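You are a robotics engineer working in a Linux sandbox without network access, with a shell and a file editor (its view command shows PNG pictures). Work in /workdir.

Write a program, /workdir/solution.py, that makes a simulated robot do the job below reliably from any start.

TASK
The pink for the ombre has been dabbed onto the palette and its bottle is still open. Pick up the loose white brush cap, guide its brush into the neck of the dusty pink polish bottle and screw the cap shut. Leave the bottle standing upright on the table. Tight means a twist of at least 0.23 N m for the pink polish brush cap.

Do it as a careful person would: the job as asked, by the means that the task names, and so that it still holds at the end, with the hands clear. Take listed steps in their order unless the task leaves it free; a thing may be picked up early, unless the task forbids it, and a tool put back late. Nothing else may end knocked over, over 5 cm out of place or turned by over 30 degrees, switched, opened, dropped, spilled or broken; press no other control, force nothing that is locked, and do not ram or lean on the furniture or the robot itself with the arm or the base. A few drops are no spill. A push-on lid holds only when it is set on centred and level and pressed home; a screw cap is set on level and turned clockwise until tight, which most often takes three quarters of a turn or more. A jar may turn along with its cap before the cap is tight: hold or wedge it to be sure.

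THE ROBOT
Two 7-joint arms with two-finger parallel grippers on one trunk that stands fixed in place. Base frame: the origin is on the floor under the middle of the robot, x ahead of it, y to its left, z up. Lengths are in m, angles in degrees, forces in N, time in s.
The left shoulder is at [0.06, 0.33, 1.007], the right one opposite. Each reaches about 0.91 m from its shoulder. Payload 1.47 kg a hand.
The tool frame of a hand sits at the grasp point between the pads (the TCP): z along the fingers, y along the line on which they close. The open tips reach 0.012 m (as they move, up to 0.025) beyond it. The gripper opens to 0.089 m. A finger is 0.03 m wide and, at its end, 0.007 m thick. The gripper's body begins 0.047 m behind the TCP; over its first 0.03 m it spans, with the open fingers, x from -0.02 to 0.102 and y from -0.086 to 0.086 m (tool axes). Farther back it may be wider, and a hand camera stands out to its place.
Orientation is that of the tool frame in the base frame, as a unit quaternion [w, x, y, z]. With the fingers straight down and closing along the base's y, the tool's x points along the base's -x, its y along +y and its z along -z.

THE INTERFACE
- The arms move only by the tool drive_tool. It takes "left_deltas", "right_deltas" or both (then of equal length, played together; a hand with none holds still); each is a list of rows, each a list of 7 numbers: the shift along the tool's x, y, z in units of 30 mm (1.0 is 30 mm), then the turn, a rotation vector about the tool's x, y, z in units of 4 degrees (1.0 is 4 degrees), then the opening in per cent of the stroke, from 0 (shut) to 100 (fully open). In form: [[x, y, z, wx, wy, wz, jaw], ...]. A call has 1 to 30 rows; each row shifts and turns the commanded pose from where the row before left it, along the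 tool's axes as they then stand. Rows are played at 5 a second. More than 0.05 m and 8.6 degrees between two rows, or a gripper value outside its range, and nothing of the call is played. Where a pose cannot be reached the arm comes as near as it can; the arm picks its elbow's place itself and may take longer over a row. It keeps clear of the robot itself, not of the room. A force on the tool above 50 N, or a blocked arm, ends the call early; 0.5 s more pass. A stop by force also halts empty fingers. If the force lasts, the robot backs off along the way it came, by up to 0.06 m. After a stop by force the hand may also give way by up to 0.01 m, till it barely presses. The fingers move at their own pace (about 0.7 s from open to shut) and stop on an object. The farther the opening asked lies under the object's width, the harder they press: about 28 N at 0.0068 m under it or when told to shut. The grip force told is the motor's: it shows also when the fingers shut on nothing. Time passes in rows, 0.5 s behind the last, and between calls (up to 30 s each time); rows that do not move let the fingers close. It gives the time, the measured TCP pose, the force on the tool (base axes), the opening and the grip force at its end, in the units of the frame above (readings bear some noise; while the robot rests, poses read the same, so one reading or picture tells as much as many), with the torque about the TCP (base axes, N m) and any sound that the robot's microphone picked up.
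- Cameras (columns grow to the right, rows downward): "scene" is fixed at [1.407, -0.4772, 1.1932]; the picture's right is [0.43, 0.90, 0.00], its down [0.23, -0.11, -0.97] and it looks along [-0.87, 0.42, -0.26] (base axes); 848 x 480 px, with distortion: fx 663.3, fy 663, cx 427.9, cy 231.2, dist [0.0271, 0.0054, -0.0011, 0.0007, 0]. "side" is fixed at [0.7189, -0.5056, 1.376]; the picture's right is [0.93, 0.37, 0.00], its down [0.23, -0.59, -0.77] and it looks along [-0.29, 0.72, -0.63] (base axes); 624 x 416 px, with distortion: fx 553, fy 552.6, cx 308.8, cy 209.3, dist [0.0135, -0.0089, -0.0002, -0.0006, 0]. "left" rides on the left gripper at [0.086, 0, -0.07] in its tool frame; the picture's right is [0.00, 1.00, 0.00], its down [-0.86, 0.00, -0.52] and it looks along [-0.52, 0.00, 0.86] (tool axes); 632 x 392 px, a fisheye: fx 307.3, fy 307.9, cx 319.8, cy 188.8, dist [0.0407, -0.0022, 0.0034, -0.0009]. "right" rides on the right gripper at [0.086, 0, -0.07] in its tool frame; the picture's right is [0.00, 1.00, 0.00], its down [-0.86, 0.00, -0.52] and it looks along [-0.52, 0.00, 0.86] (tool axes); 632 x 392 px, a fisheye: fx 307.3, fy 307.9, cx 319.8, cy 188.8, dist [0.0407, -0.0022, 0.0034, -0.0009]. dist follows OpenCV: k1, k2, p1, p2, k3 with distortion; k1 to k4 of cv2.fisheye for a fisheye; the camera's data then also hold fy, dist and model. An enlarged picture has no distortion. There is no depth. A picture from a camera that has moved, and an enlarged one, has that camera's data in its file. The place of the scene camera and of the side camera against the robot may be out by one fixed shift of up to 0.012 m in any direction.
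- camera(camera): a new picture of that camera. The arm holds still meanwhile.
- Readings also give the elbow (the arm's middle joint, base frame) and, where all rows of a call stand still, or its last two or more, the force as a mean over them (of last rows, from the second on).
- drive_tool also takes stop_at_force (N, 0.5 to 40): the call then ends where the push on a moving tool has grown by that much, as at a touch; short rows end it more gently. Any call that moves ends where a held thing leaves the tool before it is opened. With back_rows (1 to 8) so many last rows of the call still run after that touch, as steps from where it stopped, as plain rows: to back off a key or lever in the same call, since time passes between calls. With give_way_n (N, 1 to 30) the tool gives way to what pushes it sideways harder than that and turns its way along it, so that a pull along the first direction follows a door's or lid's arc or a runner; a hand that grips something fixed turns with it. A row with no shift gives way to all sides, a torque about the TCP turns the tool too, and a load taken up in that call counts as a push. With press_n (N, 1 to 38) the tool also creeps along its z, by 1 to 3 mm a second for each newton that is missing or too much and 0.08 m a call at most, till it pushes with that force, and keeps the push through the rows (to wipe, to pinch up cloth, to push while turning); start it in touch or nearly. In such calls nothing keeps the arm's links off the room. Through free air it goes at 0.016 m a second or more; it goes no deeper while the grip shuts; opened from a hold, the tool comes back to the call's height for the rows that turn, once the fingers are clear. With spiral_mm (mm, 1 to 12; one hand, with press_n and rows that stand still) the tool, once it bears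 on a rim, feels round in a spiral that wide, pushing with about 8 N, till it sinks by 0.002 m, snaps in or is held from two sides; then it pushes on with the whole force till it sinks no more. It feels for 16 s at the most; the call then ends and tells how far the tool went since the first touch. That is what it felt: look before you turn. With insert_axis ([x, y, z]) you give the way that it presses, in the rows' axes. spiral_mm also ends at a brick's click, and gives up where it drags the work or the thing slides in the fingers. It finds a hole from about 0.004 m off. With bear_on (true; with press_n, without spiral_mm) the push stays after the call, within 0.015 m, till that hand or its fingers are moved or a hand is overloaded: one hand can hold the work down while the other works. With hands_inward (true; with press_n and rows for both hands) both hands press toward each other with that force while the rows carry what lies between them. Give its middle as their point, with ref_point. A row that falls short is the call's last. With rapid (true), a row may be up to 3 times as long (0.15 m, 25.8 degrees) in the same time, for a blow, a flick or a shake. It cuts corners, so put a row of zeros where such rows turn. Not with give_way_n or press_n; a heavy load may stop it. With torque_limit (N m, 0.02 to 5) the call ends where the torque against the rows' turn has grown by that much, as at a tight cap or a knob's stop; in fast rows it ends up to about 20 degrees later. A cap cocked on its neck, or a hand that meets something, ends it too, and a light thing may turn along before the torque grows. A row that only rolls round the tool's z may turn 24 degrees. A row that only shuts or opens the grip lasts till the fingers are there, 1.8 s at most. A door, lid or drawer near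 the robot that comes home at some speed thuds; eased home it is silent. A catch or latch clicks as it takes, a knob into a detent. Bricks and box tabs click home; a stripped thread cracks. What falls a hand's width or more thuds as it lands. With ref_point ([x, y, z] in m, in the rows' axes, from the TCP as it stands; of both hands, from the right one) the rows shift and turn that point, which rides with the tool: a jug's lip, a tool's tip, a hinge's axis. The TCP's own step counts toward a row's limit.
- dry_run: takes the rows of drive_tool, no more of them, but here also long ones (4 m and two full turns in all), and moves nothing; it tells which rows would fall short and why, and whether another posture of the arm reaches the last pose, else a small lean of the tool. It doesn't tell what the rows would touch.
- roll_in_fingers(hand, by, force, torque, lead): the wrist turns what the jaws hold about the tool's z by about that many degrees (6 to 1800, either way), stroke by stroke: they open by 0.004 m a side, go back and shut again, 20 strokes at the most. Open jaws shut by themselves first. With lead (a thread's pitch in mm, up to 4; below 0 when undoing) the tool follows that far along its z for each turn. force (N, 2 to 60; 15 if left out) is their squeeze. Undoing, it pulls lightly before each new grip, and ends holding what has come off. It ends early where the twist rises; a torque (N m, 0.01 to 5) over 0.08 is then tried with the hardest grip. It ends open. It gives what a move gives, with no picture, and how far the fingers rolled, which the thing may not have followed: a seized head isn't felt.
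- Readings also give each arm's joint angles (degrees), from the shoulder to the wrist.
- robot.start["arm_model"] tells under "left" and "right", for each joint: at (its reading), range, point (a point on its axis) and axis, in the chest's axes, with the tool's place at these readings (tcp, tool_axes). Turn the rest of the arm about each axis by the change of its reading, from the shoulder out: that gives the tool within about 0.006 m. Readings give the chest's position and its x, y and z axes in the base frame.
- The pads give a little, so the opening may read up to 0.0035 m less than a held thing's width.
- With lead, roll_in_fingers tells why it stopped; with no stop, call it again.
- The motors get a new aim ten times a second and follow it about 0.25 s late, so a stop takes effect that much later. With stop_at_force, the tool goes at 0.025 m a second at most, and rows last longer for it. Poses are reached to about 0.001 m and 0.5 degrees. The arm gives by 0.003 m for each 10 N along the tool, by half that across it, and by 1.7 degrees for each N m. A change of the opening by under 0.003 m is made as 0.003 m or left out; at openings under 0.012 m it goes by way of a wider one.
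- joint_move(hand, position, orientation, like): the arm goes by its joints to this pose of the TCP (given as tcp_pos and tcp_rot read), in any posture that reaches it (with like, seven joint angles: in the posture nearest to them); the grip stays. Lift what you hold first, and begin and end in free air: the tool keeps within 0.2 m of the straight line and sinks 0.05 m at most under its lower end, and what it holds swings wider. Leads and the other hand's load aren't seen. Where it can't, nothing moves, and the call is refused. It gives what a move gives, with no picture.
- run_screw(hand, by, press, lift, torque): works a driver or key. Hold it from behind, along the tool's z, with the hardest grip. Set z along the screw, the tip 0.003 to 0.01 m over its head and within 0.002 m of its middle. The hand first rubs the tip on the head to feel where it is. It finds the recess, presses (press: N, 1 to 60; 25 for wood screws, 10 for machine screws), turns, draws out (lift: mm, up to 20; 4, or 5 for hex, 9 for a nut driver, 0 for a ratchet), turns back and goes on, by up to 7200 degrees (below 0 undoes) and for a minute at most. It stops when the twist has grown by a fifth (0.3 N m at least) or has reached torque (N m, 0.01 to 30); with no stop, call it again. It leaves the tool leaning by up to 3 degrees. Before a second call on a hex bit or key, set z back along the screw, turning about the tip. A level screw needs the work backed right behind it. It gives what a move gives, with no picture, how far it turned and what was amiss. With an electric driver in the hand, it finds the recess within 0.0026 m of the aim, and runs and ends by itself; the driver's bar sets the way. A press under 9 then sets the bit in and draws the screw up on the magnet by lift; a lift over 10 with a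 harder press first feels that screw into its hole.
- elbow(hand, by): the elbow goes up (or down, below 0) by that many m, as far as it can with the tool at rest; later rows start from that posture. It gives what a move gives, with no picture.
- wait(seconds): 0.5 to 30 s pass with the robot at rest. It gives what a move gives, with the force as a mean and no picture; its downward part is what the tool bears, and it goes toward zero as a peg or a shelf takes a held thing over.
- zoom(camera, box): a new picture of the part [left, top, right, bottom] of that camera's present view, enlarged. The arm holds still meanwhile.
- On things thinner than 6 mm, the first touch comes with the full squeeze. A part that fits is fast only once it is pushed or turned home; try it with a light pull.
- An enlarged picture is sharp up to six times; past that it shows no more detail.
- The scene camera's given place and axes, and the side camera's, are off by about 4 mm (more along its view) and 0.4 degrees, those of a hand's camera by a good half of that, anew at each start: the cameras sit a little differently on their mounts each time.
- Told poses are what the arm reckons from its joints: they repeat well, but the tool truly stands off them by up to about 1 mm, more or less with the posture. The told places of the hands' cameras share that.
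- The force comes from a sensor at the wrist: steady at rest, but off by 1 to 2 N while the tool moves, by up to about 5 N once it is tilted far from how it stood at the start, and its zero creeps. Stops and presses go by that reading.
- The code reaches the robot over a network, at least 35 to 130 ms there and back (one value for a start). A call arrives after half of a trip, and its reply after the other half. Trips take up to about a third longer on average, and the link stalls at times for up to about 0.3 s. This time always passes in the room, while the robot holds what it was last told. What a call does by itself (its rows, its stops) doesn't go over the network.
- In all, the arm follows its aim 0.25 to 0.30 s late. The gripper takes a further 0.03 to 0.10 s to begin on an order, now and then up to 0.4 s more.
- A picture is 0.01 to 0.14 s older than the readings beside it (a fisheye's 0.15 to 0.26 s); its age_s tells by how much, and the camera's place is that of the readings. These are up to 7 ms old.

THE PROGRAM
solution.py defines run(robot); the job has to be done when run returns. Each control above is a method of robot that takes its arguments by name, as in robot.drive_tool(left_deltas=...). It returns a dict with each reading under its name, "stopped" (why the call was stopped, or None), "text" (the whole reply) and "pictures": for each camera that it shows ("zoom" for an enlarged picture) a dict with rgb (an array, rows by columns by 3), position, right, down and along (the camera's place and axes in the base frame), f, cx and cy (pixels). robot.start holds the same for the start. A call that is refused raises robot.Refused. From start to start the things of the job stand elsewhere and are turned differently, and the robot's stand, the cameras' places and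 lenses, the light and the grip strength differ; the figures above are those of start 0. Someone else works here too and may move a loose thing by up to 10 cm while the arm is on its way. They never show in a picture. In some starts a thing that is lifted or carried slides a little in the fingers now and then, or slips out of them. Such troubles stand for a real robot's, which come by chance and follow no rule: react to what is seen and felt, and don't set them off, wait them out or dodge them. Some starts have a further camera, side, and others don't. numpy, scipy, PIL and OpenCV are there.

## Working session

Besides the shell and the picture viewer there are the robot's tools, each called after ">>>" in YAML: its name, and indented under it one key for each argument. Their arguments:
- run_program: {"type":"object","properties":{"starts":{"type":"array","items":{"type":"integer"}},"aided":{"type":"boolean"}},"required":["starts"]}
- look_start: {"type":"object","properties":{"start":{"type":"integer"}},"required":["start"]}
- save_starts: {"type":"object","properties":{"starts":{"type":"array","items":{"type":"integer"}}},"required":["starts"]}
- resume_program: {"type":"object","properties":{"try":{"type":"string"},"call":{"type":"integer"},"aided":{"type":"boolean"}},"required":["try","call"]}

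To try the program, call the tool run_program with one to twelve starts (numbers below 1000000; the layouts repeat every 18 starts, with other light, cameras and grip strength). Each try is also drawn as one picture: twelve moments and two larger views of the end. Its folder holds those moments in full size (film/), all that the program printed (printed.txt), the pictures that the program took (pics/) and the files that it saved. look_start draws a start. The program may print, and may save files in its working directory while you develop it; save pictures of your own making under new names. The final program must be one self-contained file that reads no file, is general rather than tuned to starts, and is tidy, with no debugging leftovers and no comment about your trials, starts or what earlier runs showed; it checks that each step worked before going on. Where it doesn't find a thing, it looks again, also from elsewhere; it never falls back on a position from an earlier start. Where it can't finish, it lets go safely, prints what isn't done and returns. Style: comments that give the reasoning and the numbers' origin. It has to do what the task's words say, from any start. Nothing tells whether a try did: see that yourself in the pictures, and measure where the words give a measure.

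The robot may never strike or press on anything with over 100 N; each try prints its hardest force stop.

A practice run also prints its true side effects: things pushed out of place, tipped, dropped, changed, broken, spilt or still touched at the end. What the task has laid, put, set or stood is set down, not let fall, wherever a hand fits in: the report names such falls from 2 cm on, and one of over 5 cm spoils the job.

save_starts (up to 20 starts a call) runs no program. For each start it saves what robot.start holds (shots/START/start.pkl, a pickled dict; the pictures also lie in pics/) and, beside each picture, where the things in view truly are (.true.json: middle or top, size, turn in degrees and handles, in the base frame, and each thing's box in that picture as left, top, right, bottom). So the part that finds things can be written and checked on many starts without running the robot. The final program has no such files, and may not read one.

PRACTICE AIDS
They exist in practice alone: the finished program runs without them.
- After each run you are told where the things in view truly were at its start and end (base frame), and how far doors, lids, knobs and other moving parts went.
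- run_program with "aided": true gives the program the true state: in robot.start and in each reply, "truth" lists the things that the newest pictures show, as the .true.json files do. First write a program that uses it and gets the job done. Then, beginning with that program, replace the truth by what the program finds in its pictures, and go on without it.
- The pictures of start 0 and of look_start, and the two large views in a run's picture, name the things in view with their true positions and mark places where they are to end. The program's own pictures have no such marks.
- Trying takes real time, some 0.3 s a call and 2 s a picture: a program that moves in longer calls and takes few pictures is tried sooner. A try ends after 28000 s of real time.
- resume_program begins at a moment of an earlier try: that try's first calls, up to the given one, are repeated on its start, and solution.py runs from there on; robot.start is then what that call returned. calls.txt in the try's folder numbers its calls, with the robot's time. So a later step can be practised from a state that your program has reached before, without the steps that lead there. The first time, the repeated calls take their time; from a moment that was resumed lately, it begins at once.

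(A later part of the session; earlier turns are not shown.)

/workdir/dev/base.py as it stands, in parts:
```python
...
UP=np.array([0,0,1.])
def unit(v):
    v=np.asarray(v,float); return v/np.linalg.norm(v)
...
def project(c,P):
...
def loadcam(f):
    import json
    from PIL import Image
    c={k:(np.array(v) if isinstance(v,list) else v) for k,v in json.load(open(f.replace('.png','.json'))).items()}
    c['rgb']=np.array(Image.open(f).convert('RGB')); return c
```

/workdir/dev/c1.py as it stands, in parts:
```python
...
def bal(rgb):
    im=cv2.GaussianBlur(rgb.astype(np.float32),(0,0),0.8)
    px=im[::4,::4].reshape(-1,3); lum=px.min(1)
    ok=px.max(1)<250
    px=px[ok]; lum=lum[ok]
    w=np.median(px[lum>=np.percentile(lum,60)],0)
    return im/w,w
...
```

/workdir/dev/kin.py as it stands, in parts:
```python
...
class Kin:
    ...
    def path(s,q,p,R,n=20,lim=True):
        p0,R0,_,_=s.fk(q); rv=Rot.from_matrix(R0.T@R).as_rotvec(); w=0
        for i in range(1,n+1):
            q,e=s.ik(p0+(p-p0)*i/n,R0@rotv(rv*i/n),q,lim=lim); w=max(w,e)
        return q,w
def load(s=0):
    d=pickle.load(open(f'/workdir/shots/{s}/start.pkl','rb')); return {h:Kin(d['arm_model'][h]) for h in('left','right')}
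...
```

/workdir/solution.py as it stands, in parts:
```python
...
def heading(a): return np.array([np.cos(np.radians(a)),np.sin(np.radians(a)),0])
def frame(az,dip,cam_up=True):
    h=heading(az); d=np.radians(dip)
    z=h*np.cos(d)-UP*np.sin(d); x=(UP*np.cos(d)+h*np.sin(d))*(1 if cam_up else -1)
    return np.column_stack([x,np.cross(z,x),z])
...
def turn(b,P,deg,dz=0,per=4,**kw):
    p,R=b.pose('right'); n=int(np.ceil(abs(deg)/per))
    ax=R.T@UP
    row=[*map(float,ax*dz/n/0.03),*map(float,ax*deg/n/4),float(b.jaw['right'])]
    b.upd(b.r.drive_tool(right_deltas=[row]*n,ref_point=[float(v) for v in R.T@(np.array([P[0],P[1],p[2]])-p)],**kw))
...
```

View /tmp/a.png

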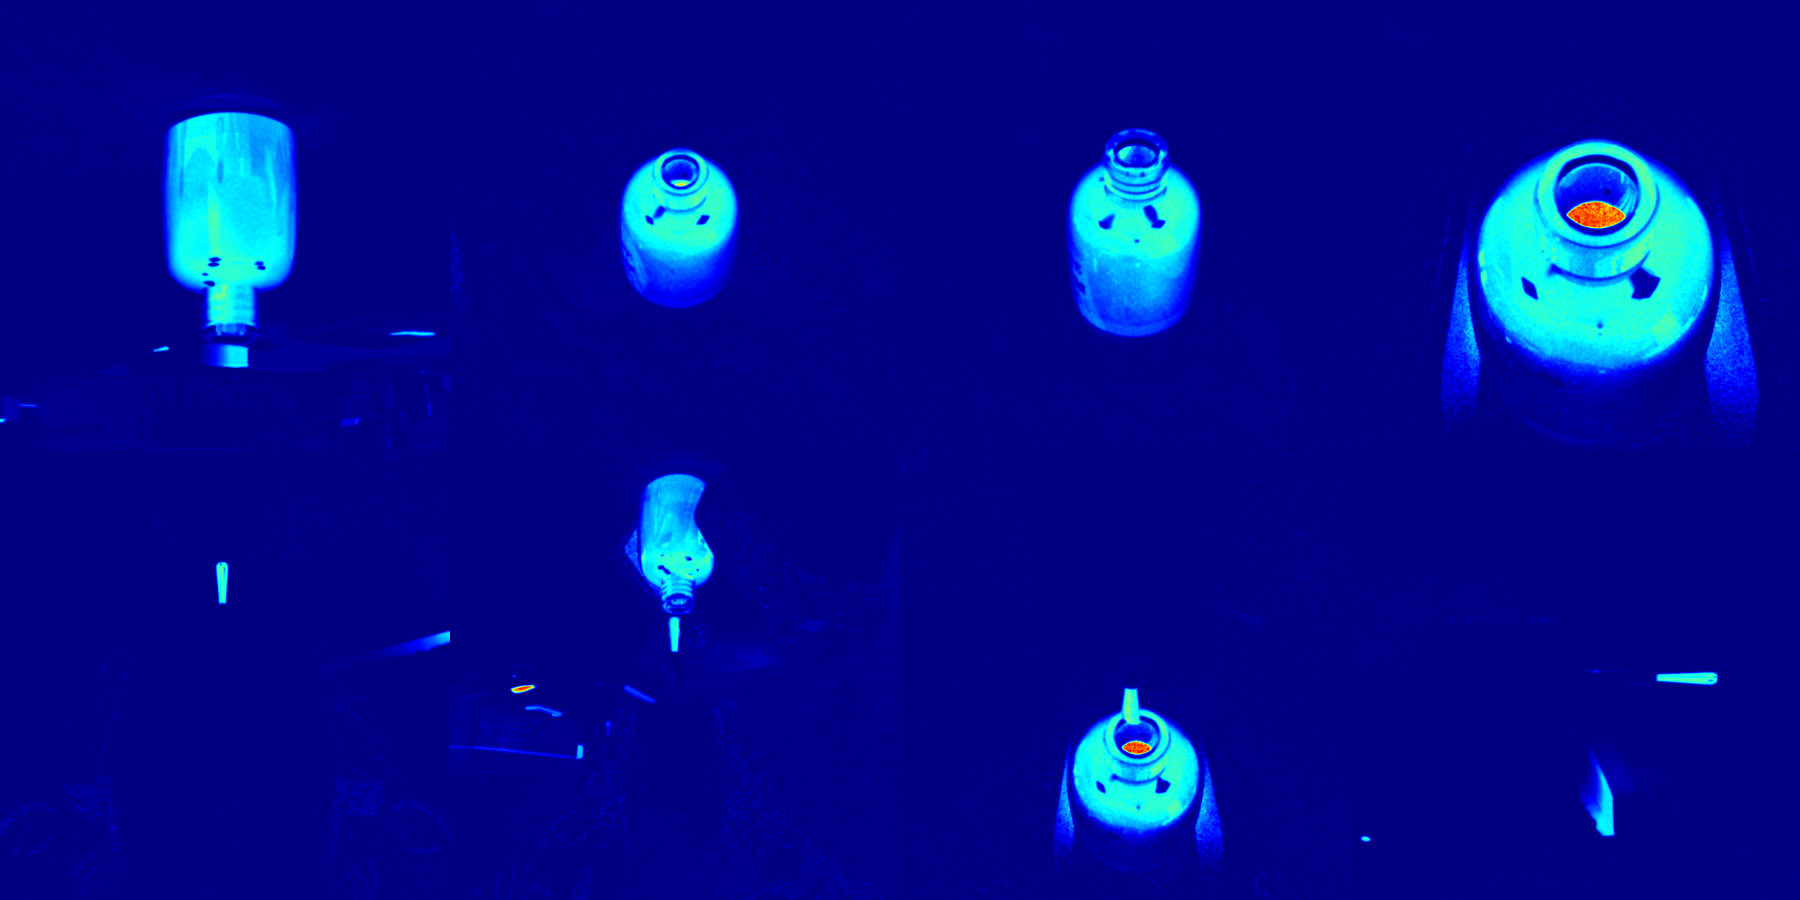

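```bash
cd /workdir; cat > dev/c2.py <<'E'
from c1 import *
np.set_printoptions(suppress=True,precision=2,linewidth=200)
def red(c):
    im,w=bal(c['rgb']); return (im[...,0]-im[...,1])/(im[...,0]+im[...,1]+0.1)
def samp(m,uv): return cv2.remap(m,uv[:,0].astype(np.float32)[None],uv[:,1].astype(np.float32)[None],cv2.INTER_LINEAR)[0]
c=loadcam('/workdir/runs/003_start0/pics/005_zoom.png'); m=red(c)
B=np.array([0.561,0.102,0.76]); side=unit(np.cross(B-c['position'],UP))
t=np.arange(-0.022,0.022,0.0001)
for z in np.arange(0,0.058,0.003):
    v=samp(m,project(c,B+UP*z+t[:,None]*side)); k=np.where(v>0.07)[0]
    if len(k): print(round(z*1000),(t[k[[0,-1]]]*1000),round((t[k[-1]]-t[k[0]])*500,2))
c=loadcam('/workdir/runs/004_start17/pics/011_zoom.png'); m=red(c)
from scipy.optimize import minimize
a=np.linspace(0,2*np.pi,90,endpoint=False); C=np.stack([np.cos(a),np.sin(a),0*a],1)
def sc(x,r,z=0.8152): P=np.array([x[0],x[1],z]); return np.mean(samp(m,project(c,P+C*(r+0.0002)))-samp(m,project(c,P+C*(r-0.0002))))
for r in np.arange(0.0036,0.005,0.0001):
    best=max(((sc((x,y),r),x,y) for x in np.arange(0.551,0.556,0.0002) for y in np.arange(0.030,0.035,0.0002))); print(round(r*1000,2),np.array(best)*1000)
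for f,P,ax in (('003_start0/pics/011',[0.71,-0.165,0.7723],[0,1,0]),('004_start17/pics/020',[0.71,-0.215,0.7723],[0,1,0])):
    c=loadcam(f'/workdir/runs/{f}_zoom.png'); m=red(c); im,w=bal(c['rgb']); P=np.array(P); ax=np.array(ax,float)
    s=np.arange(-0.04,0.04,0.002); side=unit(np.cross(P-c['position'],ax)); t=np.arange(-0.004,0.004,0.00005)
    print([ (round(x*1000),round(float((samp(m,project(c,P+ax*x+t[:,None]*side))>0.08).sum()*0.05),2),round(float(samp(im[...,1].copy(),project(c,P+ax*x+t[:,None]*side)).min()),2)) for x in np.arange(0.008,0.036,0.001)])
E
cd dev; python3 c2.py
```

```text
0 [-15.3  13.1] 14.2
3 [-16.5  14.3] 15.4
6 [-16.5  14.4] 15.45
9 [-16.4  14.5] 15.45
12 [-16.5  14.6] 15.55
15 [-16.9  14.6] 15.75
18 [-16.9  14.7] 15.8
21 [-17.1  14.5] 15.8
24 [-17.   14.4] 15.7
27 [-16.9  14.2] 15.55
30 [-16.6  14. ] 15.3
33 [-16.4  13.8] 15.1
36 [-15.8  13.6] 14.7
39 [-14.7  12.6] 13.65
42 [-10.9   9.2] 10.05
45 [-6.6  4.4] 5.5
48 [-6.7  4.4] 5.55
51 [-6.6  4.4] 5.5
57 [-5.  16.5] 10.75
3.6 [ 42.61 553.6   32.6 ]
3.7 [ 43.97 552.6   34.2 ]
3.8 [ 50.68 552.4   34.  ]
3.9 [ 56.6 552.4  34. ]
4.0 [ 45.38 552.4   34.  ]
4.1 [ 29.08 552.8   32.4 ]
4.2 [ 40.91 552.6   33.4 ]
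4.3 [ 69.13 552.6   33.2 ]
4.4 [ 96.08 552.6   33.2 ]
4.5 [103.84 552.6   33.2 ]
4.6 [ 92.95 552.6   33.2 ]
4.7 [ 68.76 552.4   33.2 ]
4.8 [ 54.5 552.4  33. ]
4.9 [ 48.24 552.2   33.  ]
5.0 [ 40.38 552.2   32.8 ]
[(8, 0.0, 0.75), (9, 0.0, 0.73), (10, 0.0, 0.71), (11, 0.0, 0.71), (12, 0.0, 0.28), (13, 0.0, 0.28), (14, 0.0, 0.29), (15, 0.0, 0.29), (16, 0.0, 0.26), (17, 0.0, 0.26), (18, 0.8, 0.3), (19, 1.65, 0.35), (20, 1.75, 0.35), (21, 1.85, 0.35), (22, 1.95, 0.34), (23, 2.1, 0.34), (24, 2.2, 0.34), (25, 2.3, 0.33), (26, 2.45, 0.35), (27, 2.5, 0.35), (28, 2.65, 0.34), (29, 2.75, 0.34), (30, 2.75, 0.36), (31, 2.45, 0.4), (32, 0.0, 0.83), (33, 0.0, 0.83), (34, 0.0, 0.84), (35, 0.0, 0.84)]
[(8, 0.0, 0.71), (9, 0.0, 0.7), (10, 0.0, 0.69), (11, 0.0, 0.69), (12, 0.0, 0.69), (13, 0.0, 0.3), (14, 0.0, 0.32), (15, 0.0, 0.34), (16, 0.0, 0.31), (17, 0.0, 0.3), (18, 0.0, 0.32), (19, 0.0, 0.35), (20, 2.2, 0.54), (21, 2.35, 0.53), (22, 2.55, 0.53), (23, 2.65, 0.52), (24, 2.8, 0.52), (25, 3.0, 0.52), (26, 3.1, 0.53), (27, 3.3, 0.53), (28, 3.45, 0.54), (29, 3.6, 0.53), (30, 3.75, 0.53), (31, 3.75, 0.55), (32, 3.75, 0.57), (33, 2.4, 0.64), (34, 0.0, 0.97), (35, 0.0, 0.98)]
```

```bash
cd /workdir
cat > dev/k3.py <<'E'
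from kin import *
np.set_printoptions(suppress=True,linewidth=200)
K=load(0); l=K['left']; r=K['right']
for x in (0.47,0.55,0.62,0.66):
  for y in (-0.1,0,0.1,0.15):
    o=[]
    q,e=l.path(np.radians([24,43,-11,104,93,66,-142]),np.array([x,y,0.785]),frame(-75,25,True)); o.append(f'L q4={np.degrees(q[3]):.0f} q5={np.degrees(q[4]):.0f} q7={np.degrees(q[6]):.0f} e{e*1000:.0f}')
    q=np.radians([61,44,-50,104,90,69,56])
    for az in (118,46):
      q,e=r.path(q,np.array([x,y,0.83])-0.017*heading(az),frame(az,50,False)); o.append(f'R{az} {np.degrees(q).round().astype(int)} e{e*1000:.0f}')
    print(x,y,*o)
E
cd dev; python3 k3.py
```

```text
0.47 -0.1 L q4=123 q5=130 q7=-158 e0 R118 [ 61  35 -58 116  66  83  33] e0 R46 [103  10 -72 145 117  18  57] e0
0.47 0 L q4=134 q5=120 q7=-159 e0 R118 [ 67  37 -53 110  71  79  42] e0 R46 [101  22 -58 135 120  17  71] e0
0.47 0.1 L q4=140 q5=106 q7=-160 e0 R118 [ 70  43 -48 100  76  76  51] e0 R46 [100  34 -50 121 112  14  91] e0
0.47 0.15 L q4=141 q5=99 q7=-160 e0 R118 [ 70  47 -46  93  78  75  57] e0 R46 [100  40 -47 114 104  13 104] e0
0.55 -0.1 L q4=109 q5=120 q7=-148 e0 R118 [ 49  47 -53  96  69  91  36] e0 R46 [ 86  28 -64 134 108  34  70] e0
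0.55 0 L q4=119 q5=112 q7=-151 e0 R118 [ 54  49 -49  90  73  87  45] e0 R46 [ 89  34 -56 124 109  27  82] e0
0.55 0.1 L q4=125 q5=103 q7=-152 e0 R118 [ 57  55 -46  79  77  83  56] e0 R46 [ 91  43 -51 111 104  23  98] e0
0.55 0.15 L q4=125 q5=97 q7=-153 e0 R118 [ 57  59 -44  71  79  82  62] e0 R46 [ 91  48 -50 104  99  23 109] e0
0.62 -0.1 L q4=94 q5=112 q7=-139 e0 R118 [ 37  58 -49  74  72  97  42] e0 R46 [ 74  38 -59 121 104  41  77] e0
0.62 0 L q4=105 q5=107 q7=-143 e0 R118 [ 42  61 -47  67  76  93  52] e0 R46 [ 78  43 -54 112 104  34  88] e0
0.62 0.1 L q4=110 q5=100 q7=-145 e0 R118 [ 42  68 -44  51  79  90  64] e0 R46 [ 81  51 -51 100  99  30 104] e0
0.62 0.15 L q4=110 q5=96 q7=-145 e0 R118 [ 38  77 -42  32  81  89  75] e0 R46 [ 81  56 -51  92  95  29 114] e0
0.66 -0.1 L q4=85 q5=107 q7=-133 e0 R118 [ 28  65 -47  57  74 100  49] e0 R46 [ 67  43 -57 113 102  44  80] e0
0.66 0 L q4=95 q5=104 q7=-137 e0 R118 [ 32  70 -45  46  78  96  59] e0 R46 [ 72  48 -53 104 101  37  92] e0
0.66 0.1 L q4=100 q5=98 q7=-140 e0 R118 [15 79 35 25  5 81 85] e10 R46 [ 27  42  12  99  27   1 141] e0
0.66 0.15 L q4=101 q5=95 q7=-141 e0 R118 [18 81 40 25  0 76 89] e25 R46 [ 34  46   7  91  16   3 155] e0
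```

```bash
cd /workdir; cat > dev/main.py <<'E'
"""Screw the loose white brush cap onto the open pink polish bottle.

The left hand holds the bottle low on its body, standing on the table. The right
hand takes the lying cap at a slant, rolls half a turn so that the brush hangs
down, aims it with both hand cameras, sets the cap on and turns it in strokes
about the bottle's axis. The left wrist's sensor, which is at rest, reads the twist.

Lengths are in m, angles in degrees, forces in N, all in the base frame.
"""
from collections import namedtuple

import cv2
import numpy as np
from scipy.optimize import least_squares, minimize
from scipy.spatial.transform import Rotation

UP = np.array([0.0, 0.0, 1.0])

# The things' shapes, measured in enlarged pictures.
BOTTLE_HEIGHT = 0.055
BOTTLE_PROFILE = ((0.001, 0.0145), (0.004, 0.0156), (0.029, 0.0156), (0.036, 0.0147),  # (height,
                  (0.039, 0.0135), (0.042, 0.0100), (0.044, 0.0058), (0.053, 0.0058))  # pink radius)
MOUTH_RADIUS = 0.0045
CAP_RADIUS = 0.0118
CAP_TOP = 0.0675        # from the brush's tip to the cap's closed end
CAP_RIM = 0.0345        # from the brush's tip to the cap's rim
BRISTLES = 0.0137       # the pink end of the brush; a black ferrule of 7 mm follows it
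TIP_RADIUS = 0.0015
PITCH = 0.0027          # the cap sinks 3.3 mm in its turn and a quarter

# The gripper. Its fingers swing on links, so their tips advance as they shut.
STROKE = 0.089
HALF_FINGER = 0.015
LEFT_SHOULDER = np.array([0.06, 0.33])

# A hand's attitude is a heading (where the fingers point, seen from above; 0 is
# ahead, 90 to the left) and a dip below the level.
HOLD_HEADING, HOLD_DIP = -75, 25  # flat, yet the gripper's body clears the table
PICK_DIP = 40                     # half a roll later the brush hangs down at a dip of 50
STROKE_FROM, STROKE_TO = 116, 52  # headings between which the hands clear each other
WORK_LOW, WORK_HIGH = np.array([0.40, -0.08]), np.array([0.58, 0.08])  # both arms reach that here

TIGHT = 0.23            # N m, from the task
TWIST_AIM = 0.33        # room for the sensor's 0.03, and short of the 0.4 at which the pads slip


class Trouble(Exception):
    """A step did not work out; the text says which."""


# ---------------------------------------------------------------- geometry

def unit(vector):
    return vector / np.linalg.norm(vector)


def turned(axis, degrees):
    return Rotation.from_rotvec(np.asarray(axis) * np.radians(degrees)).as_matrix()


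def level(heading):
    return np.array([np.cos(np.radians(heading)), np.sin(np.radians(heading)), 0.0])


def heading_of(vector):
    return np.degrees(np.arctan2(vector[1], vector[0]))


def attitude(heading, dip, camera_up=True):
    """Tool axes (as columns) with the pads side by side and the camera above or below."""
    cos, sin = np.cos(np.radians(dip)), np.sin(np.radians(dip))
    z = level(heading) * cos - UP * sin
    x = (UP * cos + level(heading) * sin) * (1 if camera_up else -1)
    return np.column_stack([x, np.cross(z, x), z])


def tip_reach(opening):
    """How far the tips lie beyond the TCP: 12 mm when open, 25 mm when shut."""
    return np.sqrt(0.0547 ** 2 - (0.035 - (STROKE - opening) / 2) ** 2) - 0.030


def low_corner(opening):
    """The fingers' corner that is nearest the table while the camera is up (tool axes)."""
    return np.array([-HALF_FINGER, 0.0, tip_reach(opening)])


def circle(radius, count):
    angles = np.linspace(0, 2 * np.pi, count, endpoint=False)
    return radius * np.column_stack([np.cos(angles), np.sin(angles), np.zeros(count)])


def meeting_point(lines):
    """The point nearest to all (origin, direction) lines, and how far it misses them."""
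    across = [np.eye(3) - np.outer(d, d) for _, d in lines]
    point = np.linalg.solve(sum(across), sum(a @ o for a, (o, _) in zip(across, lines)))
    return point, max(np.linalg.norm(a @ (point - o)) for a, (o, _) in zip(across, lines))


BOTTLE_SKIN = np.vstack([circle(radius, 36) + height * UP for height, radius in BOTTLE_PROFILE])


# ---------------------------------------------------------------- pictures

class View:
    """A picture with its camera's model and its colours freed of the camera's cast."""

    def __init__(self, picture):
        self.position = np.asarray(picture["position"], float)
        self.axes = np.array([unit(np.asarray(picture[k], float)) for k in ("right", "down", "along")])
        self.focal = np.array([picture["f"], picture.get("fy", picture["f"])])
        self.centre = np.array([picture["cx"], picture["cy"]])
        self.dist = np.asarray(picture.get("dist", np.zeros(5)), float)
        self.fisheye = picture.get("model") == "fisheye"
        self.size = np.array(picture["rgb"].shape[1::-1])
        # Table, walls and robot are white or grey, so the brighter part of any picture is neutral.
        rgb = cv2.GaussianBlur(picture["rgb"].astype(np.float32), (0, 0), 0.8)
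        pixels = rgb[::4, ::4].reshape(-1, 3)
        unclipped = pixels[pixels.max(axis=1) < 250]
        pixels = unclipped if len(unclipped) > len(pixels) / 10 else pixels
        bright = pixels.min(axis=1)
        white = np.median(pixels[bright >= np.percentile(bright, 60)], axis=0)
        red, green, blue = np.moveaxis(rgb / np.maximum(white, 1), 2, 0)
        self.brightness = green
        # The polish reads 0.12 to 0.2 here, anything grey under 0.03. Its blue lies a little
        # over its green, which parts it from wood, brass and copper.
        self.redness = (red - green) / (red + green + 0.1)
        self.blueness = (blue - green) / (red + green + 0.1)

    def project(self, points):
        local = (np.atleast_2d(points) - self.position) @ self.axes.T
        if self.fisheye:
            radius = np.hypot(local[:, 0], local[:, 1]) + 1e-12
            angle = np.arctan2(radius, local[:, 2])
            flat = local[:, :2] * (angle * np.polyval([*self.dist[::-1], 1], angle ** 2) / radius)[:, None]
        else:
            flat = cv2.projectPoints(local, np.zeros(3), np.zeros(3), np.eye(3), self.dist)[0][:, 0]
        return self.centre + self.focal * flat

    def rays(self, pixels):
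        flat = (np.atleast_2d(pixels) - self.centre) / self.focal
        if self.fisheye:
            radius = angle = np.linalg.norm(flat, axis=1) + 1e-12
            for _ in range(10):
                angle = radius / np.polyval([*self.dist[::-1], 1], angle ** 2)
            local = np.column_stack([flat * (np.sin(angle) / radius)[:, None], np.cos(angle)])
        else:
            flat = cv2.undistortPoints(flat[:, None], np.eye(3), self.dist)[:, 0]
            local = np.column_stack([flat, np.ones(len(flat))])
        return (local / np.linalg.norm(local, axis=1, keepdims=True)) @ self.axes

    def on_plane(self, pixels, point, normal):
        rays = self.rays(pixels)
        return self.position + rays * ((point - self.position) @ normal / (rays @ normal))[:, None]

    def sample(self, image, points):
        """The image's values where these points appear; 0 outside of it."""
        at = self.project(points).astype(np.float32)
        return cv2.remap(image, at[None], None, cv2.INTER_LINEAR)[0]

    def pink_blobs(self, least=25):
        """The pixels of each pink patch, highlights filled in, that the frame doesn't cut."""
        mask = ((self.redness > 0.07) & (self.blueness > -0.01)).astype(np.uint8)
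        mask = cv2.morphologyEx(mask, cv2.MORPH_CLOSE, np.ones((3, 3), np.uint8))
        for outline in cv2.findContours(mask, cv2.RETR_EXTERNAL, cv2.CHAIN_APPROX_SIMPLE)[0]:
            corner, extent = np.reshape(cv2.boundingRect(outline), (2, 2))
            if cv2.contourArea(outline) < least or corner.min() < 1 or (corner + extent >= self.size).any():
                continue
            patch = np.zeros(extent[::-1], np.uint8)
            cv2.drawContours(patch, [outline - corner], -1, 1, cv2.FILLED)
            pixels = np.argwhere(patch)[:, ::-1] + corner
            if 0.085 < np.median(self.redness[pixels[:, 1], pixels[:, 0]]) < 0.26:  # redder: another polish
                yield pixels


def bottles_in(view):
    """The foot of each pink patch that has the upright bottle's shape, best match first.

    The patch's width gives the range and its upper end the height. Its lower end only serves
    as a check, since glass seen from above mirrors the table and loses its colour.
    """
    found = []
    for pixels in view.pink_blobs(least=60):
        rays = view.rays(pixels)
        ahead = unit(rays.mean(axis=0))
        side = unit(np.cross(ahead, UP))
        frame = np.array([side, np.cross(side, ahead)])
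        seen = rays @ frame.T / (rays @ ahead)[:, None]
        low, high = seen.min(axis=0), seen.max(axis=0)
        width = high[0] - low[0] + 0.5 / view.focal[0]
        distance, shift = 2 * BOTTLE_PROFILE[1][1] / width, np.zeros(2)
        if not 0.06 < distance < 2.0:
            continue
        for _ in range(5):
            foot = view.position + distance * (ahead + shift @ frame) - 0.03 * UP
            skin = foot + BOTTLE_SKIN - view.position
            model = skin @ frame.T / (skin @ ahead)[:, None]
            shift += [(low[0] + high[0] - model[:, 0].min() - model[:, 0].max()) / 2, high[1] - model[:, 1].max()]
            distance *= np.ptp(model[:, 0]) / width
        hull = cv2.convexHull(view.project(foot + BOTTLE_SKIN).astype(np.float32))
        filled = len(pixels) / cv2.contourArea(hull)
        tall = (high[1] - low[1]) / np.ptp(model[:, 1])
        body = np.vstack([foot + height * UP + across * side
                          for height in (0.024, 0.030, 0.036) for across in (-0.010, -0.005, 0, 0.005, 0.010)])
        pink = np.mean(view.sample(view.redness, body) > 0.07)
        in_reach = 0.3 < foot[0] < 1.0 and abs(foot[1]) < 0.55 and 0.55 < foot[2] < 0.95
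        if in_reach and 0.6 < filled < 1.1 and 0.7 < tall < 1.15 and pink > 0.75:
            found.append((abs(filled - 0.88) + abs(tall - 0.95), foot))
    return [foot for _, foot in sorted(found, key=lambda entry: entry[0])]


def bottle_in_any(views):
    """The bottle's foot by the most cameras that agree on it, or None."""
    middle = 0.03 * UP
    sightings = [(view, foot + middle) for view in views for foot in bottles_in(view)]
    best, votes = None, 0
    for view, point in sightings:
        lines = {view: (view.position, unit(point - view.position))}
        for other, guess in sightings:
            line = (other.position, unit(guess - other.position))
            if other in lines or abs(line[1] @ lines[view][1]) > 0.98:
                continue
            # The fixed cameras may be 12 mm out, and a range from a few pixels' width by a fifth.
            crossing, miss = meeting_point([lines[view], line])
            if miss < 0.015 and all(np.linalg.norm(crossing - p) < 0.2 * np.linalg.norm(p - v.position)
                                    for v, p in ((view, point), (other, guess))):
                lines[other] = line
        if len(lines) > votes:
            votes = len(lines)
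            best = (meeting_point(list(lines.values()))[0] if votes > 1 else point) - middle
    return best


def mouth_in(view, foot):
    """The middle of the bottle's mouth, seen from above, or None if the bottle is not open.

    The lip looks pink and the wall just inside of it grey, so the mouth is the level circle
    of the known size across which the redness falls most.
    """
    guess = foot + BOTTLE_HEIGHT * UP
    outer, inner = circle(MOUTH_RADIUS + 0.0002, 60), circle(MOUTH_RADIUS - 0.0002, 60)
    basis = np.array([[1.0, 0, 0], [0, 1.0, 0], unit(guess - view.position)]) / 1000

    def flatness(millimetres):
        middle = guess + np.asarray(millimetres) @ basis
        fall = view.sample(view.redness, middle + outer) - view.sample(view.redness, middle + inner)
        return -np.clip(fall, -0.1, 0.1).mean()

    steps = np.arange(-3, 3.1, 0.3)
    start = min(((x, y, far) for x in steps for y in steps for far in (-4, 0, 4)), key=flatness)
    simplex = start + np.vstack([np.zeros(3), np.diag([0.2, 0.2, 2.0])])
    fit = minimize(flatness, start, method="Nelder-Mead", options={"initial_simplex": simplex, "xatol": 0.01})
    return guess + fit.x @ basis if fit.fun < -0.04 else None


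def neck_in(view, foot):
    """A point of the neck's middle line, from a view from the side, or None.

    Only its bearing from the camera is measured; it is put at the range of the expected foot.
    """
    neck = foot + 0.048 * UP
    facing = unit((neck - view.position) * [1, 1, 0])
    side = np.cross(facing, UP)
    for pixels in sorted(view.pink_blobs(least=500), key=len, reverse=True):
        points = view.on_plane(pixels, neck, facing) - neck
        points = points[np.abs(points @ side) < 0.014]
        rows = []
        for height in np.arange(-0.006, 0.008, 0.0005):
            across = points[np.abs(points[:, 2] - height) < 0.00025] @ side
            if len(across) and 0.0095 < np.ptp(across) < 0.0145:
                rows.append((across.min() + across.max()) / 2)
        if len(rows) >= 6:
            return neck + np.median(rows) * side
    return None


def streaks_in(view, point, normal):
    """Each pink patch of the bristles' size in a plane: (middle, direction, its ends' distances)."""
    for pixels in view.pink_blobs():
        points = view.on_plane(pixels, point, normal)
        middle = points.mean(axis=0)
        directions = np.linalg.svd(points - middle, full_matrices=False)[2]
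        along, across = ((points - middle) @ directions[:2].T).T
        if 0.7 * BRISTLES < np.ptp(along) < 1.4 * BRISTLES and np.ptp(across) < 0.45 * np.ptp(along):
            yield middle, directions[0], along.max()
            yield middle, -directions[0], -along.min()


def lying_cap_in(view, table):
    """The tip of the lying cap's brush and the way it points, or None.

    The white cap hardly shows on the white table. Its pink bristles do, and the black ferrule
    behind them tells them from other pink things and tells which end is which.
    """
    best, most = None, 0.25
    for middle, way, end in streaks_in(view, (table + CAP_RADIUS) * UP, UP):
        tip, side = middle + end * way, np.cross(way, UP)

        def shade(near, far, across):
            line = tip - np.outer(np.linspace(near, far, 6), way) + across * side
            return np.median(view.sample(view.brightness, line))

        ferrule, stem = shade(0.0155, 0.0195, 0), shade(0.024, 0.031, 0)
        around = min(shade(0.0155, 0.0195, 0.004), shade(0.0155, 0.0195, -0.004), stem)
        body = tip - np.outer(np.linspace(CAP_RIM + 0.004, CAP_TOP - 0.004, 8), way)
        white = np.median(np.abs(view.sample(view.redness, body))) < 0.04 \
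            and np.median(view.sample(view.brightness, body)) > 0.45
        contrast = 1 - ferrule / max(around, 0.01)
        if white and contrast > most:
            best, most = (tip, way), contrast
    return best


def held_brush_in(view, tip, way):
    """The brush near where it is expected: the middle of its round end and its direction, or None.

    Both lie in a plane through the expected brush, so only their look from the camera counts.
    """
    normal = unit(np.cross(np.cross(way, tip - view.position), way))
    slant = abs(unit(tip - view.position) @ normal)  # seen aslant, the round end's outline reaches farther
    found = [(middle + (end - TIP_RADIUS / slant) * direction, direction)
             for middle, direction, end in streaks_in(view, tip, normal) if direction @ way > 0.8]
    found = [entry for entry in found if np.linalg.norm(entry[0] - tip) < 0.02]
    return min(found, key=lambda entry: np.linalg.norm(entry[0] - tip), default=None)


Look = namedtuple("Look", "position rotation left_eye left_brush right_eye right_brush neck")


def reckon(looks, mouth_seen, tip, way, table):
    """Fit the brush in the right hand (tool axes) and the mouth (base frame) to all looks.

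    Each camera's place is out by some 2 mm, as much as the brush may miss by, so those errors
    are fitted too. Every term is divided by its likely error. Gives tip, way, mouth and misfit.
    """
    def sideways(point, eye, seen):
        return np.cross(point - eye, unit(seen))

    def misfits(x):
        end, direction, mouth, left_error, right_error = x[:3], unit(x[3:6]), x[6:9], x[9:12], x[12:15]
        eye = looks[0].left_eye
        terms = [left_error / 0.003, right_error / 0.002, [(np.linalg.norm(x[3:6]) - 1) / 0.01],
                 (end - tip) / 0.02, (direction - way) / 0.3,
                 [end[1] / 0.001, direction[1] / 0.02],  # the pads hold the cap in their middle plane
                 [(mouth[2] - table - BOTTLE_HEIGHT) / 0.0015],
                 (mouth - left_error - mouth_seen) / 0.0015,
                 sideways(mouth, eye + left_error, mouth_seen - eye) / 0.0001]
        for look, wobble in zip(looks, x[15:].reshape(-1, 3)):
            # The tool stands a little off its reading, differently in each posture. The aim
            # starts from the last one, so that one sets the frame.
            terms.append(wobble / (0.00005 if look is looks[-1] else 0.0004))
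            point = look.position + wobble + look.rotation @ end
            right_eye = look.right_eye + wobble + look.rotation @ right_error
            for told, true, (seen, line) in ((look.left_eye, look.left_eye + left_error, look.left_brush),
                                             (look.right_eye, right_eye, look.right_brush)):
                terms.append(sideways(point, true, seen - told) / 0.0002)
                terms.append([unit(np.cross(seen - told, line)) @ look.rotation @ direction / 0.008])
            if look.neck is not None:
                terms.append([unit(np.cross(look.neck - look.right_eye, UP)) @ (mouth - right_eye) / 0.0002])
        return np.concatenate(terms)

    start = np.concatenate([tip - TIP_RADIUS * way, way, mouth_seen, np.zeros(6 + 3 * len(looks))])
    fit = least_squares(misfits, start, x_scale=0.001)
    way = unit(fit.x[3:6])
    return fit.x[:3] + TIP_RADIUS * way, way, fit.x[6:9], np.abs(fit.fun).max()


# ---------------------------------------------------------------- the arms

class Arm:
    """One arm. Rows move the commanded pose, so that is kept here beside the measured one."""

    def __init__(self, robot, readings, side):
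        self.robot, self.readings, self.side = robot, readings, side
        self.aim = self.pose
        self.opening = min(self.read("gripper_width"), STROKE)
        self.lens = View(robot.start["pictures"][side])
        position, rotation = self.pose
        self.mount = (self.lens.position - position) @ rotation, self.lens.axes @ rotation

    def read(self, name):
        value = self.readings[f"{self.side}_{name}"]
        return np.array(value, float) if np.ndim(value) else value

    @property
    def pose(self):
        w, x, y, z = self.read("tcp_rot")
        return self.read("tcp_pos"), Rotation.from_quat([x, y, z, w]).as_matrix()

    def rows(self, poses):
        """The rows that lead from the commanded pose through these poses."""
        return [[*map(float, (to - at) @ axes / 0.03),
                 *map(float, Rotation.from_matrix(axes.T @ next_axes).as_rotvec(degrees=True) / 4),
                 100 * self.opening / STROKE]
                for (at, axes), (to, next_axes) in zip([self.aim, *poses], poses)]

    def follow(self, poses, **options):
        """Drive through the poses. Gives why that ended early, or None."""
        for first in range(0, len(poses), 30):
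            part = poses[first:first + 30]
            reply = self.robot.drive_tool(**{f"{self.side}_deltas": self.rows(part)}, **options)
            self.readings.update(reply)
            if reply["stopped"]:
                self.aim = self.pose
                return reply["stopped"]
            self.aim = part[-1]
        return None

    def line(self, position, rotation=None, step=0.025, turn=7, start=None):
        """Poses along the straight way to a pose, at most a step and a turn apart."""
        at, axes = start or self.aim
        spin = np.zeros(3) if rotation is None else Rotation.from_matrix(axes.T @ rotation).as_rotvec(degrees=True)
        count = int(max(np.linalg.norm(position - at) / step, np.linalg.norm(spin) / turn)) + 1
        return [(at + (position - at) * part, axes @ turned(spin, part)) for part in np.arange(1, count + 1) / count]

    def go(self, position, rotation=None, step=0.025):
        """Move through free air; anything but arriving is trouble."""
        stopped = self.follow(self.line(position, rotation, step))
        if stopped or np.linalg.norm(self.pose[0] - position) > 0.006:
            raise Trouble(f"the {self.side} hand did not get to {np.round(position, 3)} ({stopped})")

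    def shift(self, by, step=0.025):
        self.go(self.aim[0] + by, step=step)

    def feel(self, position, force=4, step=0.004, rotation=None):
        """Move slowly till something is touched; tells whether it was."""
        return bool(self.follow(self.line(position, rotation, step, turn=2), stop_at_force=force))

    def settle(self, position):
        """Poses are reached to a millimetre but read to a tenth, so correct by the reading."""
        for _ in range(3):
            error = position - self.pose[0]
            if np.linalg.norm(error) < 0.0003:
                break
            self.shift(0.7 * error)

    def swing(self, pivot, degrees, rise=0.0, turn=4):
        """Turn the hand about the upright line through a point. Gives why that ended early, or None."""
        at, axes = self.aim
        count = int(np.ceil(abs(degrees) / turn))
        spins = [(turned(UP, degrees * part), rise * part) for part in np.arange(1, count + 1) / count]
        return self.follow([(pivot + spin @ (at - pivot) + lift * UP, spin @ axes) for spin, lift in spins])

    def grip(self, opening):
        """Open or shut the fingers; gives the opening at which they come to rest."""
        self.opening = opening
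        self.follow([self.aim])
        self.follow([self.aim] * 2)
        return self.read("gripper_width")

    def twist_about(self, pivot):
        """The moment on the tool about the upright line through a point."""
        return (self.read("moment") + np.cross(self.pose[0] - pivot, self.read("ft_force")))[2]

    def zoom(self, middle, half):
        """An enlarged square of the camera's view, kept inside of its frame."""
        half = int(min(half, self.lens.size[1] / 2 - 1))
        x, y = (int(v) for v in np.clip(middle, half, self.lens.size - half - 1))
        reply = self.robot.zoom(camera=self.side, box=[x - half, y - half, x + half, y + half])
        return View(reply["pictures"]["zoom"])

    def look_at(self, point, radius):
        """An enlarged picture of what lies within a radius of the point."""
        position, rotation = self.pose
        self.lens.position, self.lens.axes = position + rotation @ self.mount[0], self.mount[1] @ rotation.T
        half = self.lens.focal[0] * np.arctan(radius / np.linalg.norm(point - self.lens.position))
        return self.zoom(self.lens.project(point)[0], max(half, 50))  # 50: six times, the sharpest


# ---------------------------------------------------------------- the job

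class Job:
    # The bottle's axis crosses the left fingers' middle line 11 mm behind their tips and 23 mm
    # over the table: the pads span the body, and stay under the right hand's fingers.
    HOLD_POINT = np.array([0.0, 0.0, tip_reach(0.032) - 0.011])
    HOLD_HEIGHT = 0.023
    HOLD_OPENING = 0.06
    CAP_OPENING = 0.036  # 6 mm a side: a finger fits between the cap and what lies next to it

    def __init__(self, robot):
        self.robot = robot
        self.readings = dict(robot.start)
        self.left, self.right = Arm(robot, self.readings, "left"), Arm(robot, self.readings, "right")
        self.foot = None      # where the bottle stands; its z is the table's
        self.brush = None     # tip and way of the held brush, in the right tool's axes

    # ---- the bottle

    def all_views(self):
        return [View(self.robot.camera(camera=name)["pictures"][name]) for name in self.robot.start["pictures"]]

    def hold_pose(self, foot, heading, back=0.0, above=0.0):
        rotation = attitude(heading, HOLD_DIP)
        point = foot + (self.HOLD_HEIGHT + above) * UP - back * level(heading)
        return point - rotation @ self.HOLD_POINT, rotation

    def see_bottle(self, foot, radius):
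        feet = bottles_in(view := self.left.look_at(foot + 0.035 * UP, radius))
        return min(feet, key=lambda seen: np.linalg.norm(seen - foot), default=None), view

    def search_bottle(self):
        """Look with every camera, and with the left hand's from further places."""
        for heading in (None, -20, -55, 10):
            if heading is not None:
                self.left.go(np.array([0.42, 0.18, 1.02]), attitude(heading - 25, 30))
            foot = bottle_in_any(self.all_views())
            if foot is not None:
                return foot
        raise Trouble("the pink bottle was not found")

    def take_bottle(self, foot):
        """Close the left hand on the standing bottle. Every stage looks anew, as it may be moved."""
        left = self.left
        for _ in range(8):
            if foot is None:
                foot = self.search_bottle()
            # Far out the wrist reaches only when it points near the line from the shoulder.
            heading = heading_of(foot[:2] - LEFT_SHOULDER) - 25 if self.needs_fetching(foot) else HOLD_HEADING
            left.opening = self.HOLD_OPENING
            left.go(*self.hold_pose(foot, heading, back=0.09, above=0.13))
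            foot, _ = self.see_bottle(foot, 0.12)
            if foot is None:
                continue
            left.go(*self.hold_pose(foot, heading, back=0.02, above=0.065))
            seen, view = self.see_bottle(foot, 0.045)
            if seen is not None and np.linalg.norm(seen - foot) < 0.025 and self.straddle(seen, heading):
                return
            left.shift(0.07 * UP)
            foot = seen
        raise Trouble("the left hand did not get hold of the bottle")

    def straddle(self, foot, heading):
        """Lower the open fingers beside the bottle till they touch the table, check and shut them."""
        left = self.left
        left.go(*self.hold_pose(foot, heading, above=0.06))
        touched = left.feel(self.hold_pose(foot, heading, above=-0.025)[0], force=3)
        position, rotation = left.pose
        table = (position + rotation @ low_corner(self.HOLD_OPENING))[2]
        if not touched or abs(table - foot[2]) > 0.012:  # that was not the table
            return False
        foot = np.append(foot[:2], table)
        left.go(*self.hold_pose(foot, heading))
        return self.close_on_bottle(foot, heading)

    def close_on_bottle(self, foot, heading):
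        """With the bottle between the open fingers: centre them on it, shut them and check the width."""
        seen, view = self.see_bottle(foot, 0.04)
        if seen is None:
            return False
        shoulder = view.on_plane(view.project(seen + 0.04 * UP), foot + 0.04 * UP, UP)[0] - 0.04 * UP
        if np.linalg.norm(shoulder - foot) > 0.012:
            return False
        self.left.go(*self.hold_pose(shoulder, heading), step=0.004)
        if not 0.028 < self.left.grip(0.0) < 0.038:
            self.left.grip(self.HOLD_OPENING)
            return False
        position, rotation = self.left.pose
        self.foot = np.append((position + rotation @ self.HOLD_POINT)[:2], foot[2])
        return True

    @staticmethod
    def needs_fetching(foot):
        return np.linalg.norm(np.clip(foot[:2], WORK_LOW, WORK_HIGH) - foot[:2]) > 0.035

    def carry_bottle(self, foot, heading):
        """Carry the bottle upright and low to another place, stand it there and let go."""
        left = self.left
        left.shift(0.012 * UP, step=0.004)
        left.follow(left.line(*self.hold_pose(foot, heading, above=0.012), step=0.012, turn=3))
        left.feel(left.aim[0] - 0.02 * UP, force=3, step=0.002)
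        left.grip(self.HOLD_OPENING)
        position, rotation = left.pose
        self.foot = np.append((position + rotation @ self.HOLD_POINT)[:2], foot[2])

    def leave_bottle(self):
        left = self.left
        left.grip(self.HOLD_OPENING)
        back = -level(heading_of(left.aim[1][:, 2]))
        left.shift(0.05 * back + 0.02 * UP, step=0.01)
        left.shift(0.05 * back + 0.10 * UP)

    # ---- the cap

    def park_right(self):
        self.right.opening = self.CAP_OPENING
        self.right.go(np.array([0.58, -0.32, max(self.foot[2] + 0.2, 0.9)]), attitude(90, PICK_DIP))

    def search_cap(self):
        """Go over the table in enlarged, overlapping squares from several places."""
        right, table = self.right, self.foot[2]
        right.opening = self.CAP_OPENING
        for x, y, heading in ((0.58, -0.32, 90), (0.50, -0.50, 70), (0.45, -0.20, 40)):
            right.go(np.array([x, y, table + 0.2]), attitude(heading, PICK_DIP))
            for across, down in ((0.64, 0.33), (0.36, 0.33), (0.64, 0.7), (0.36, 0.7), (0.85, 0.4), (0.15, 0.4)):
                cap = lying_cap_in(right.zoom(right.lens.size * [across, down], 115), table)
                if cap is not None:
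                    return cap
        raise Trouble("the brush cap was not found")

    def pick_pose(self, tip, way, above=0.0):
        """The pads' low corners go 15 mm from the cap's closed end and 2 mm over the table."""
        rotation = attitude(heading_of(way), PICK_DIP)
        corner = np.append((tip - (CAP_TOP - 0.015) * way)[:2], self.foot[2] + 0.002 + above)
        return corner - rotation @ low_corner(2 * CAP_RADIUS), rotation

    def take_cap(self):
        """Pick up the cap; the hand goes down only once two looks in a row agree."""
        right, table, cap = self.right, self.foot[2], None
        for _ in range(8):
            cap = cap or self.search_cap()
            right.opening = self.CAP_OPENING
            right.go(*self.pick_pose(*cap, above=0.09))
            cap = lying_cap_in(right.look_at(cap[0] - 0.03 * cap[1], 0.07), table)
            if cap is None:
                continue
            right.go(*self.pick_pose(*cap, above=0.035))
            seen = lying_cap_in(right.look_at(cap[0] - 0.03 * cap[1], 0.045), table)
            if seen is not None and np.linalg.norm(seen[0] - cap[0]) < 0.006:
                right.go(*self.pick_pose(*seen, above=0.03))
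                goal = self.pick_pose(*seen)[0]
                right.feel(goal, force=4)
                if np.linalg.norm(right.pose[0] - goal) < 0.004 and 0.019 < right.grip(0.0) < 0.028:
                    position, rotation = right.pose
                    self.brush = (seen[0] - position) @ rotation * [1, 0, 1], seen[1] @ rotation
                    right.shift(0.09 * UP, step=0.012)
                    return
                right.grip(self.CAP_OPENING)
            right.shift(0.07 * UP)
            cap = seen
        raise Trouble("the right hand did not get hold of the cap")

    def hanging_pose(self, tip, heading):
        """The right hand's pose that has the brush hang straight down with its tip at a point."""
        rotation = attitude(heading, 90 - PICK_DIP, camera_up=False)
        rotation = Rotation.align_vectors([-UP], [rotation @ self.brush[1]])[0].as_matrix() @ rotation
        return tip - rotation @ self.brush[0], rotation

    def hang_brush(self):
        """Roll the hand by half a turn, well clear of the bottle, in the sense its last joint allows."""
        place = self.foot + np.array([0.0, -0.15, 0.125])
        self.right.go(place, attitude(90, 45) @ turned(UP, 90))
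        self.right.go(place, attitude(90, 90 - PICK_DIP, camera_up=False))

    def look_at_brush(self):
        position, rotation = self.right.pose
        tip, way = position + rotation @ self.brush[0], rotation @ self.brush[1]
        left_view = self.left.look_at(tip - 0.005 * way, 0.02)
        right_view = self.right.look_at((tip + self.foot + 0.052 * UP) / 2, 0.036)
        seen = held_brush_in(left_view, tip, way), held_brush_in(right_view, tip, way)
        if any(entry is None for entry in seen):
            raise Trouble("the brush was not seen over the bottle")
        return Look(position, rotation, left_view.position, seen[0], right_view.position, seen[1],
                    neck_in(right_view, self.foot))

    def aim_brush(self, mouth_seen):
        """Find the brush's place in the fingers and the mouth's place, as the right arm reckons it.

        The first look has the two cameras well apart in heading, which shows the brush's lean.
        The second is from the heading at which the cap goes on. In both the brush hangs a
        little beyond and above the mouth, so that neither camera sees pink before pink.
        """
        looks, beyond = [], level(HOLD_HEADING)
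        for heading, offset in ((STROKE_TO, 0.025 * beyond + 0.012 * UP), (STROKE_FROM, 0.015 * beyond + 0.02 * UP)):
            self.right.go(*self.hanging_pose(mouth_seen + offset, heading))
            looks.append(self.look_at_brush())
            tip, way, mouth, misfit = reckon(looks, mouth_seen, *self.brush, self.foot[2])
            self.brush = tip, way
        return mouth

    def set_cap_on(self, mouth):
        """Lower the brush through the mouth and the cap down the neck to where its thread begins."""
        right = self.right
        position, rotation = self.hanging_pose(mouth + 0.005 * UP, STROKE_FROM)
        right.go(position, rotation, step=0.006)
        right.settle(position)

        def rim_depth():
            return position[2] - right.pose[0][2] - 0.005 - CAP_RIM

        blocked = right.feel(right.aim[0] - (0.005 + CAP_RIM - 0.003) * UP, force=3)
        if blocked:
            raise Trouble("the brush missed the mouth")
        right.settle(np.append(position[:2], right.pose[0][2]))
        right.feel(right.aim[0] - 0.015 * UP, force=4, step=0.001)
        print("rim depth", rim_depth())
        if rim_depth() < 0.005:
            # The bore has half a millimetre of play, so the rim may bear on the lip: feel it in.
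            right.follow([right.aim] * 3, press_n=5, spiral_mm=2.5, insert_axis=[*map(float, -UP @ right.aim[1])])
            right.aim = right.pose
            print("rim depth after spiral", rim_depth())
        if rim_depth() < 0.005:
            raise Trouble("the cap did not go down the neck")

    def screw_cap(self):
        """Turn the cap clockwise in strokes till the left hand feels it tight. Gives twist and turn."""
        right, total = self.right, 0.0
        position, rotation = right.pose
        pivot = position + rotation @ (self.brush[0] - 0.05 * self.brush[1])
        slack = self.left.twist_about(self.foot)
        while total < 900:
            done, twist, peak, stalled = 0.0, 0.0, 0.0, 0
            while done < STROKE_FROM - STROKE_TO:
                # At the seat the twist grows by 0.014 N m a degree, so a long step can't overshoot.
                step = min(16 if twist < 0.1 else 3, STROKE_FROM - STROKE_TO - done)
                right.swing(pivot, -step, rise=-PITCH * step / 360)
                done += step
                twist = slack - self.left.twist_about(self.foot)
                print("twist", total + done, round(twist, 3), self.left.read("ft_force"), self.right.read("ft_force"))
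                stalled = stalled + 1 if TIGHT < twist < peak + 0.01 else 0
                peak = max(peak, twist)
                if twist > TWIST_AIM or stalled >= 4:
                    return peak, total + done
            total += done
            right.grip(self.CAP_OPENING)
            right.swing(pivot, done, rise=PITCH * done / 360, turn=8)
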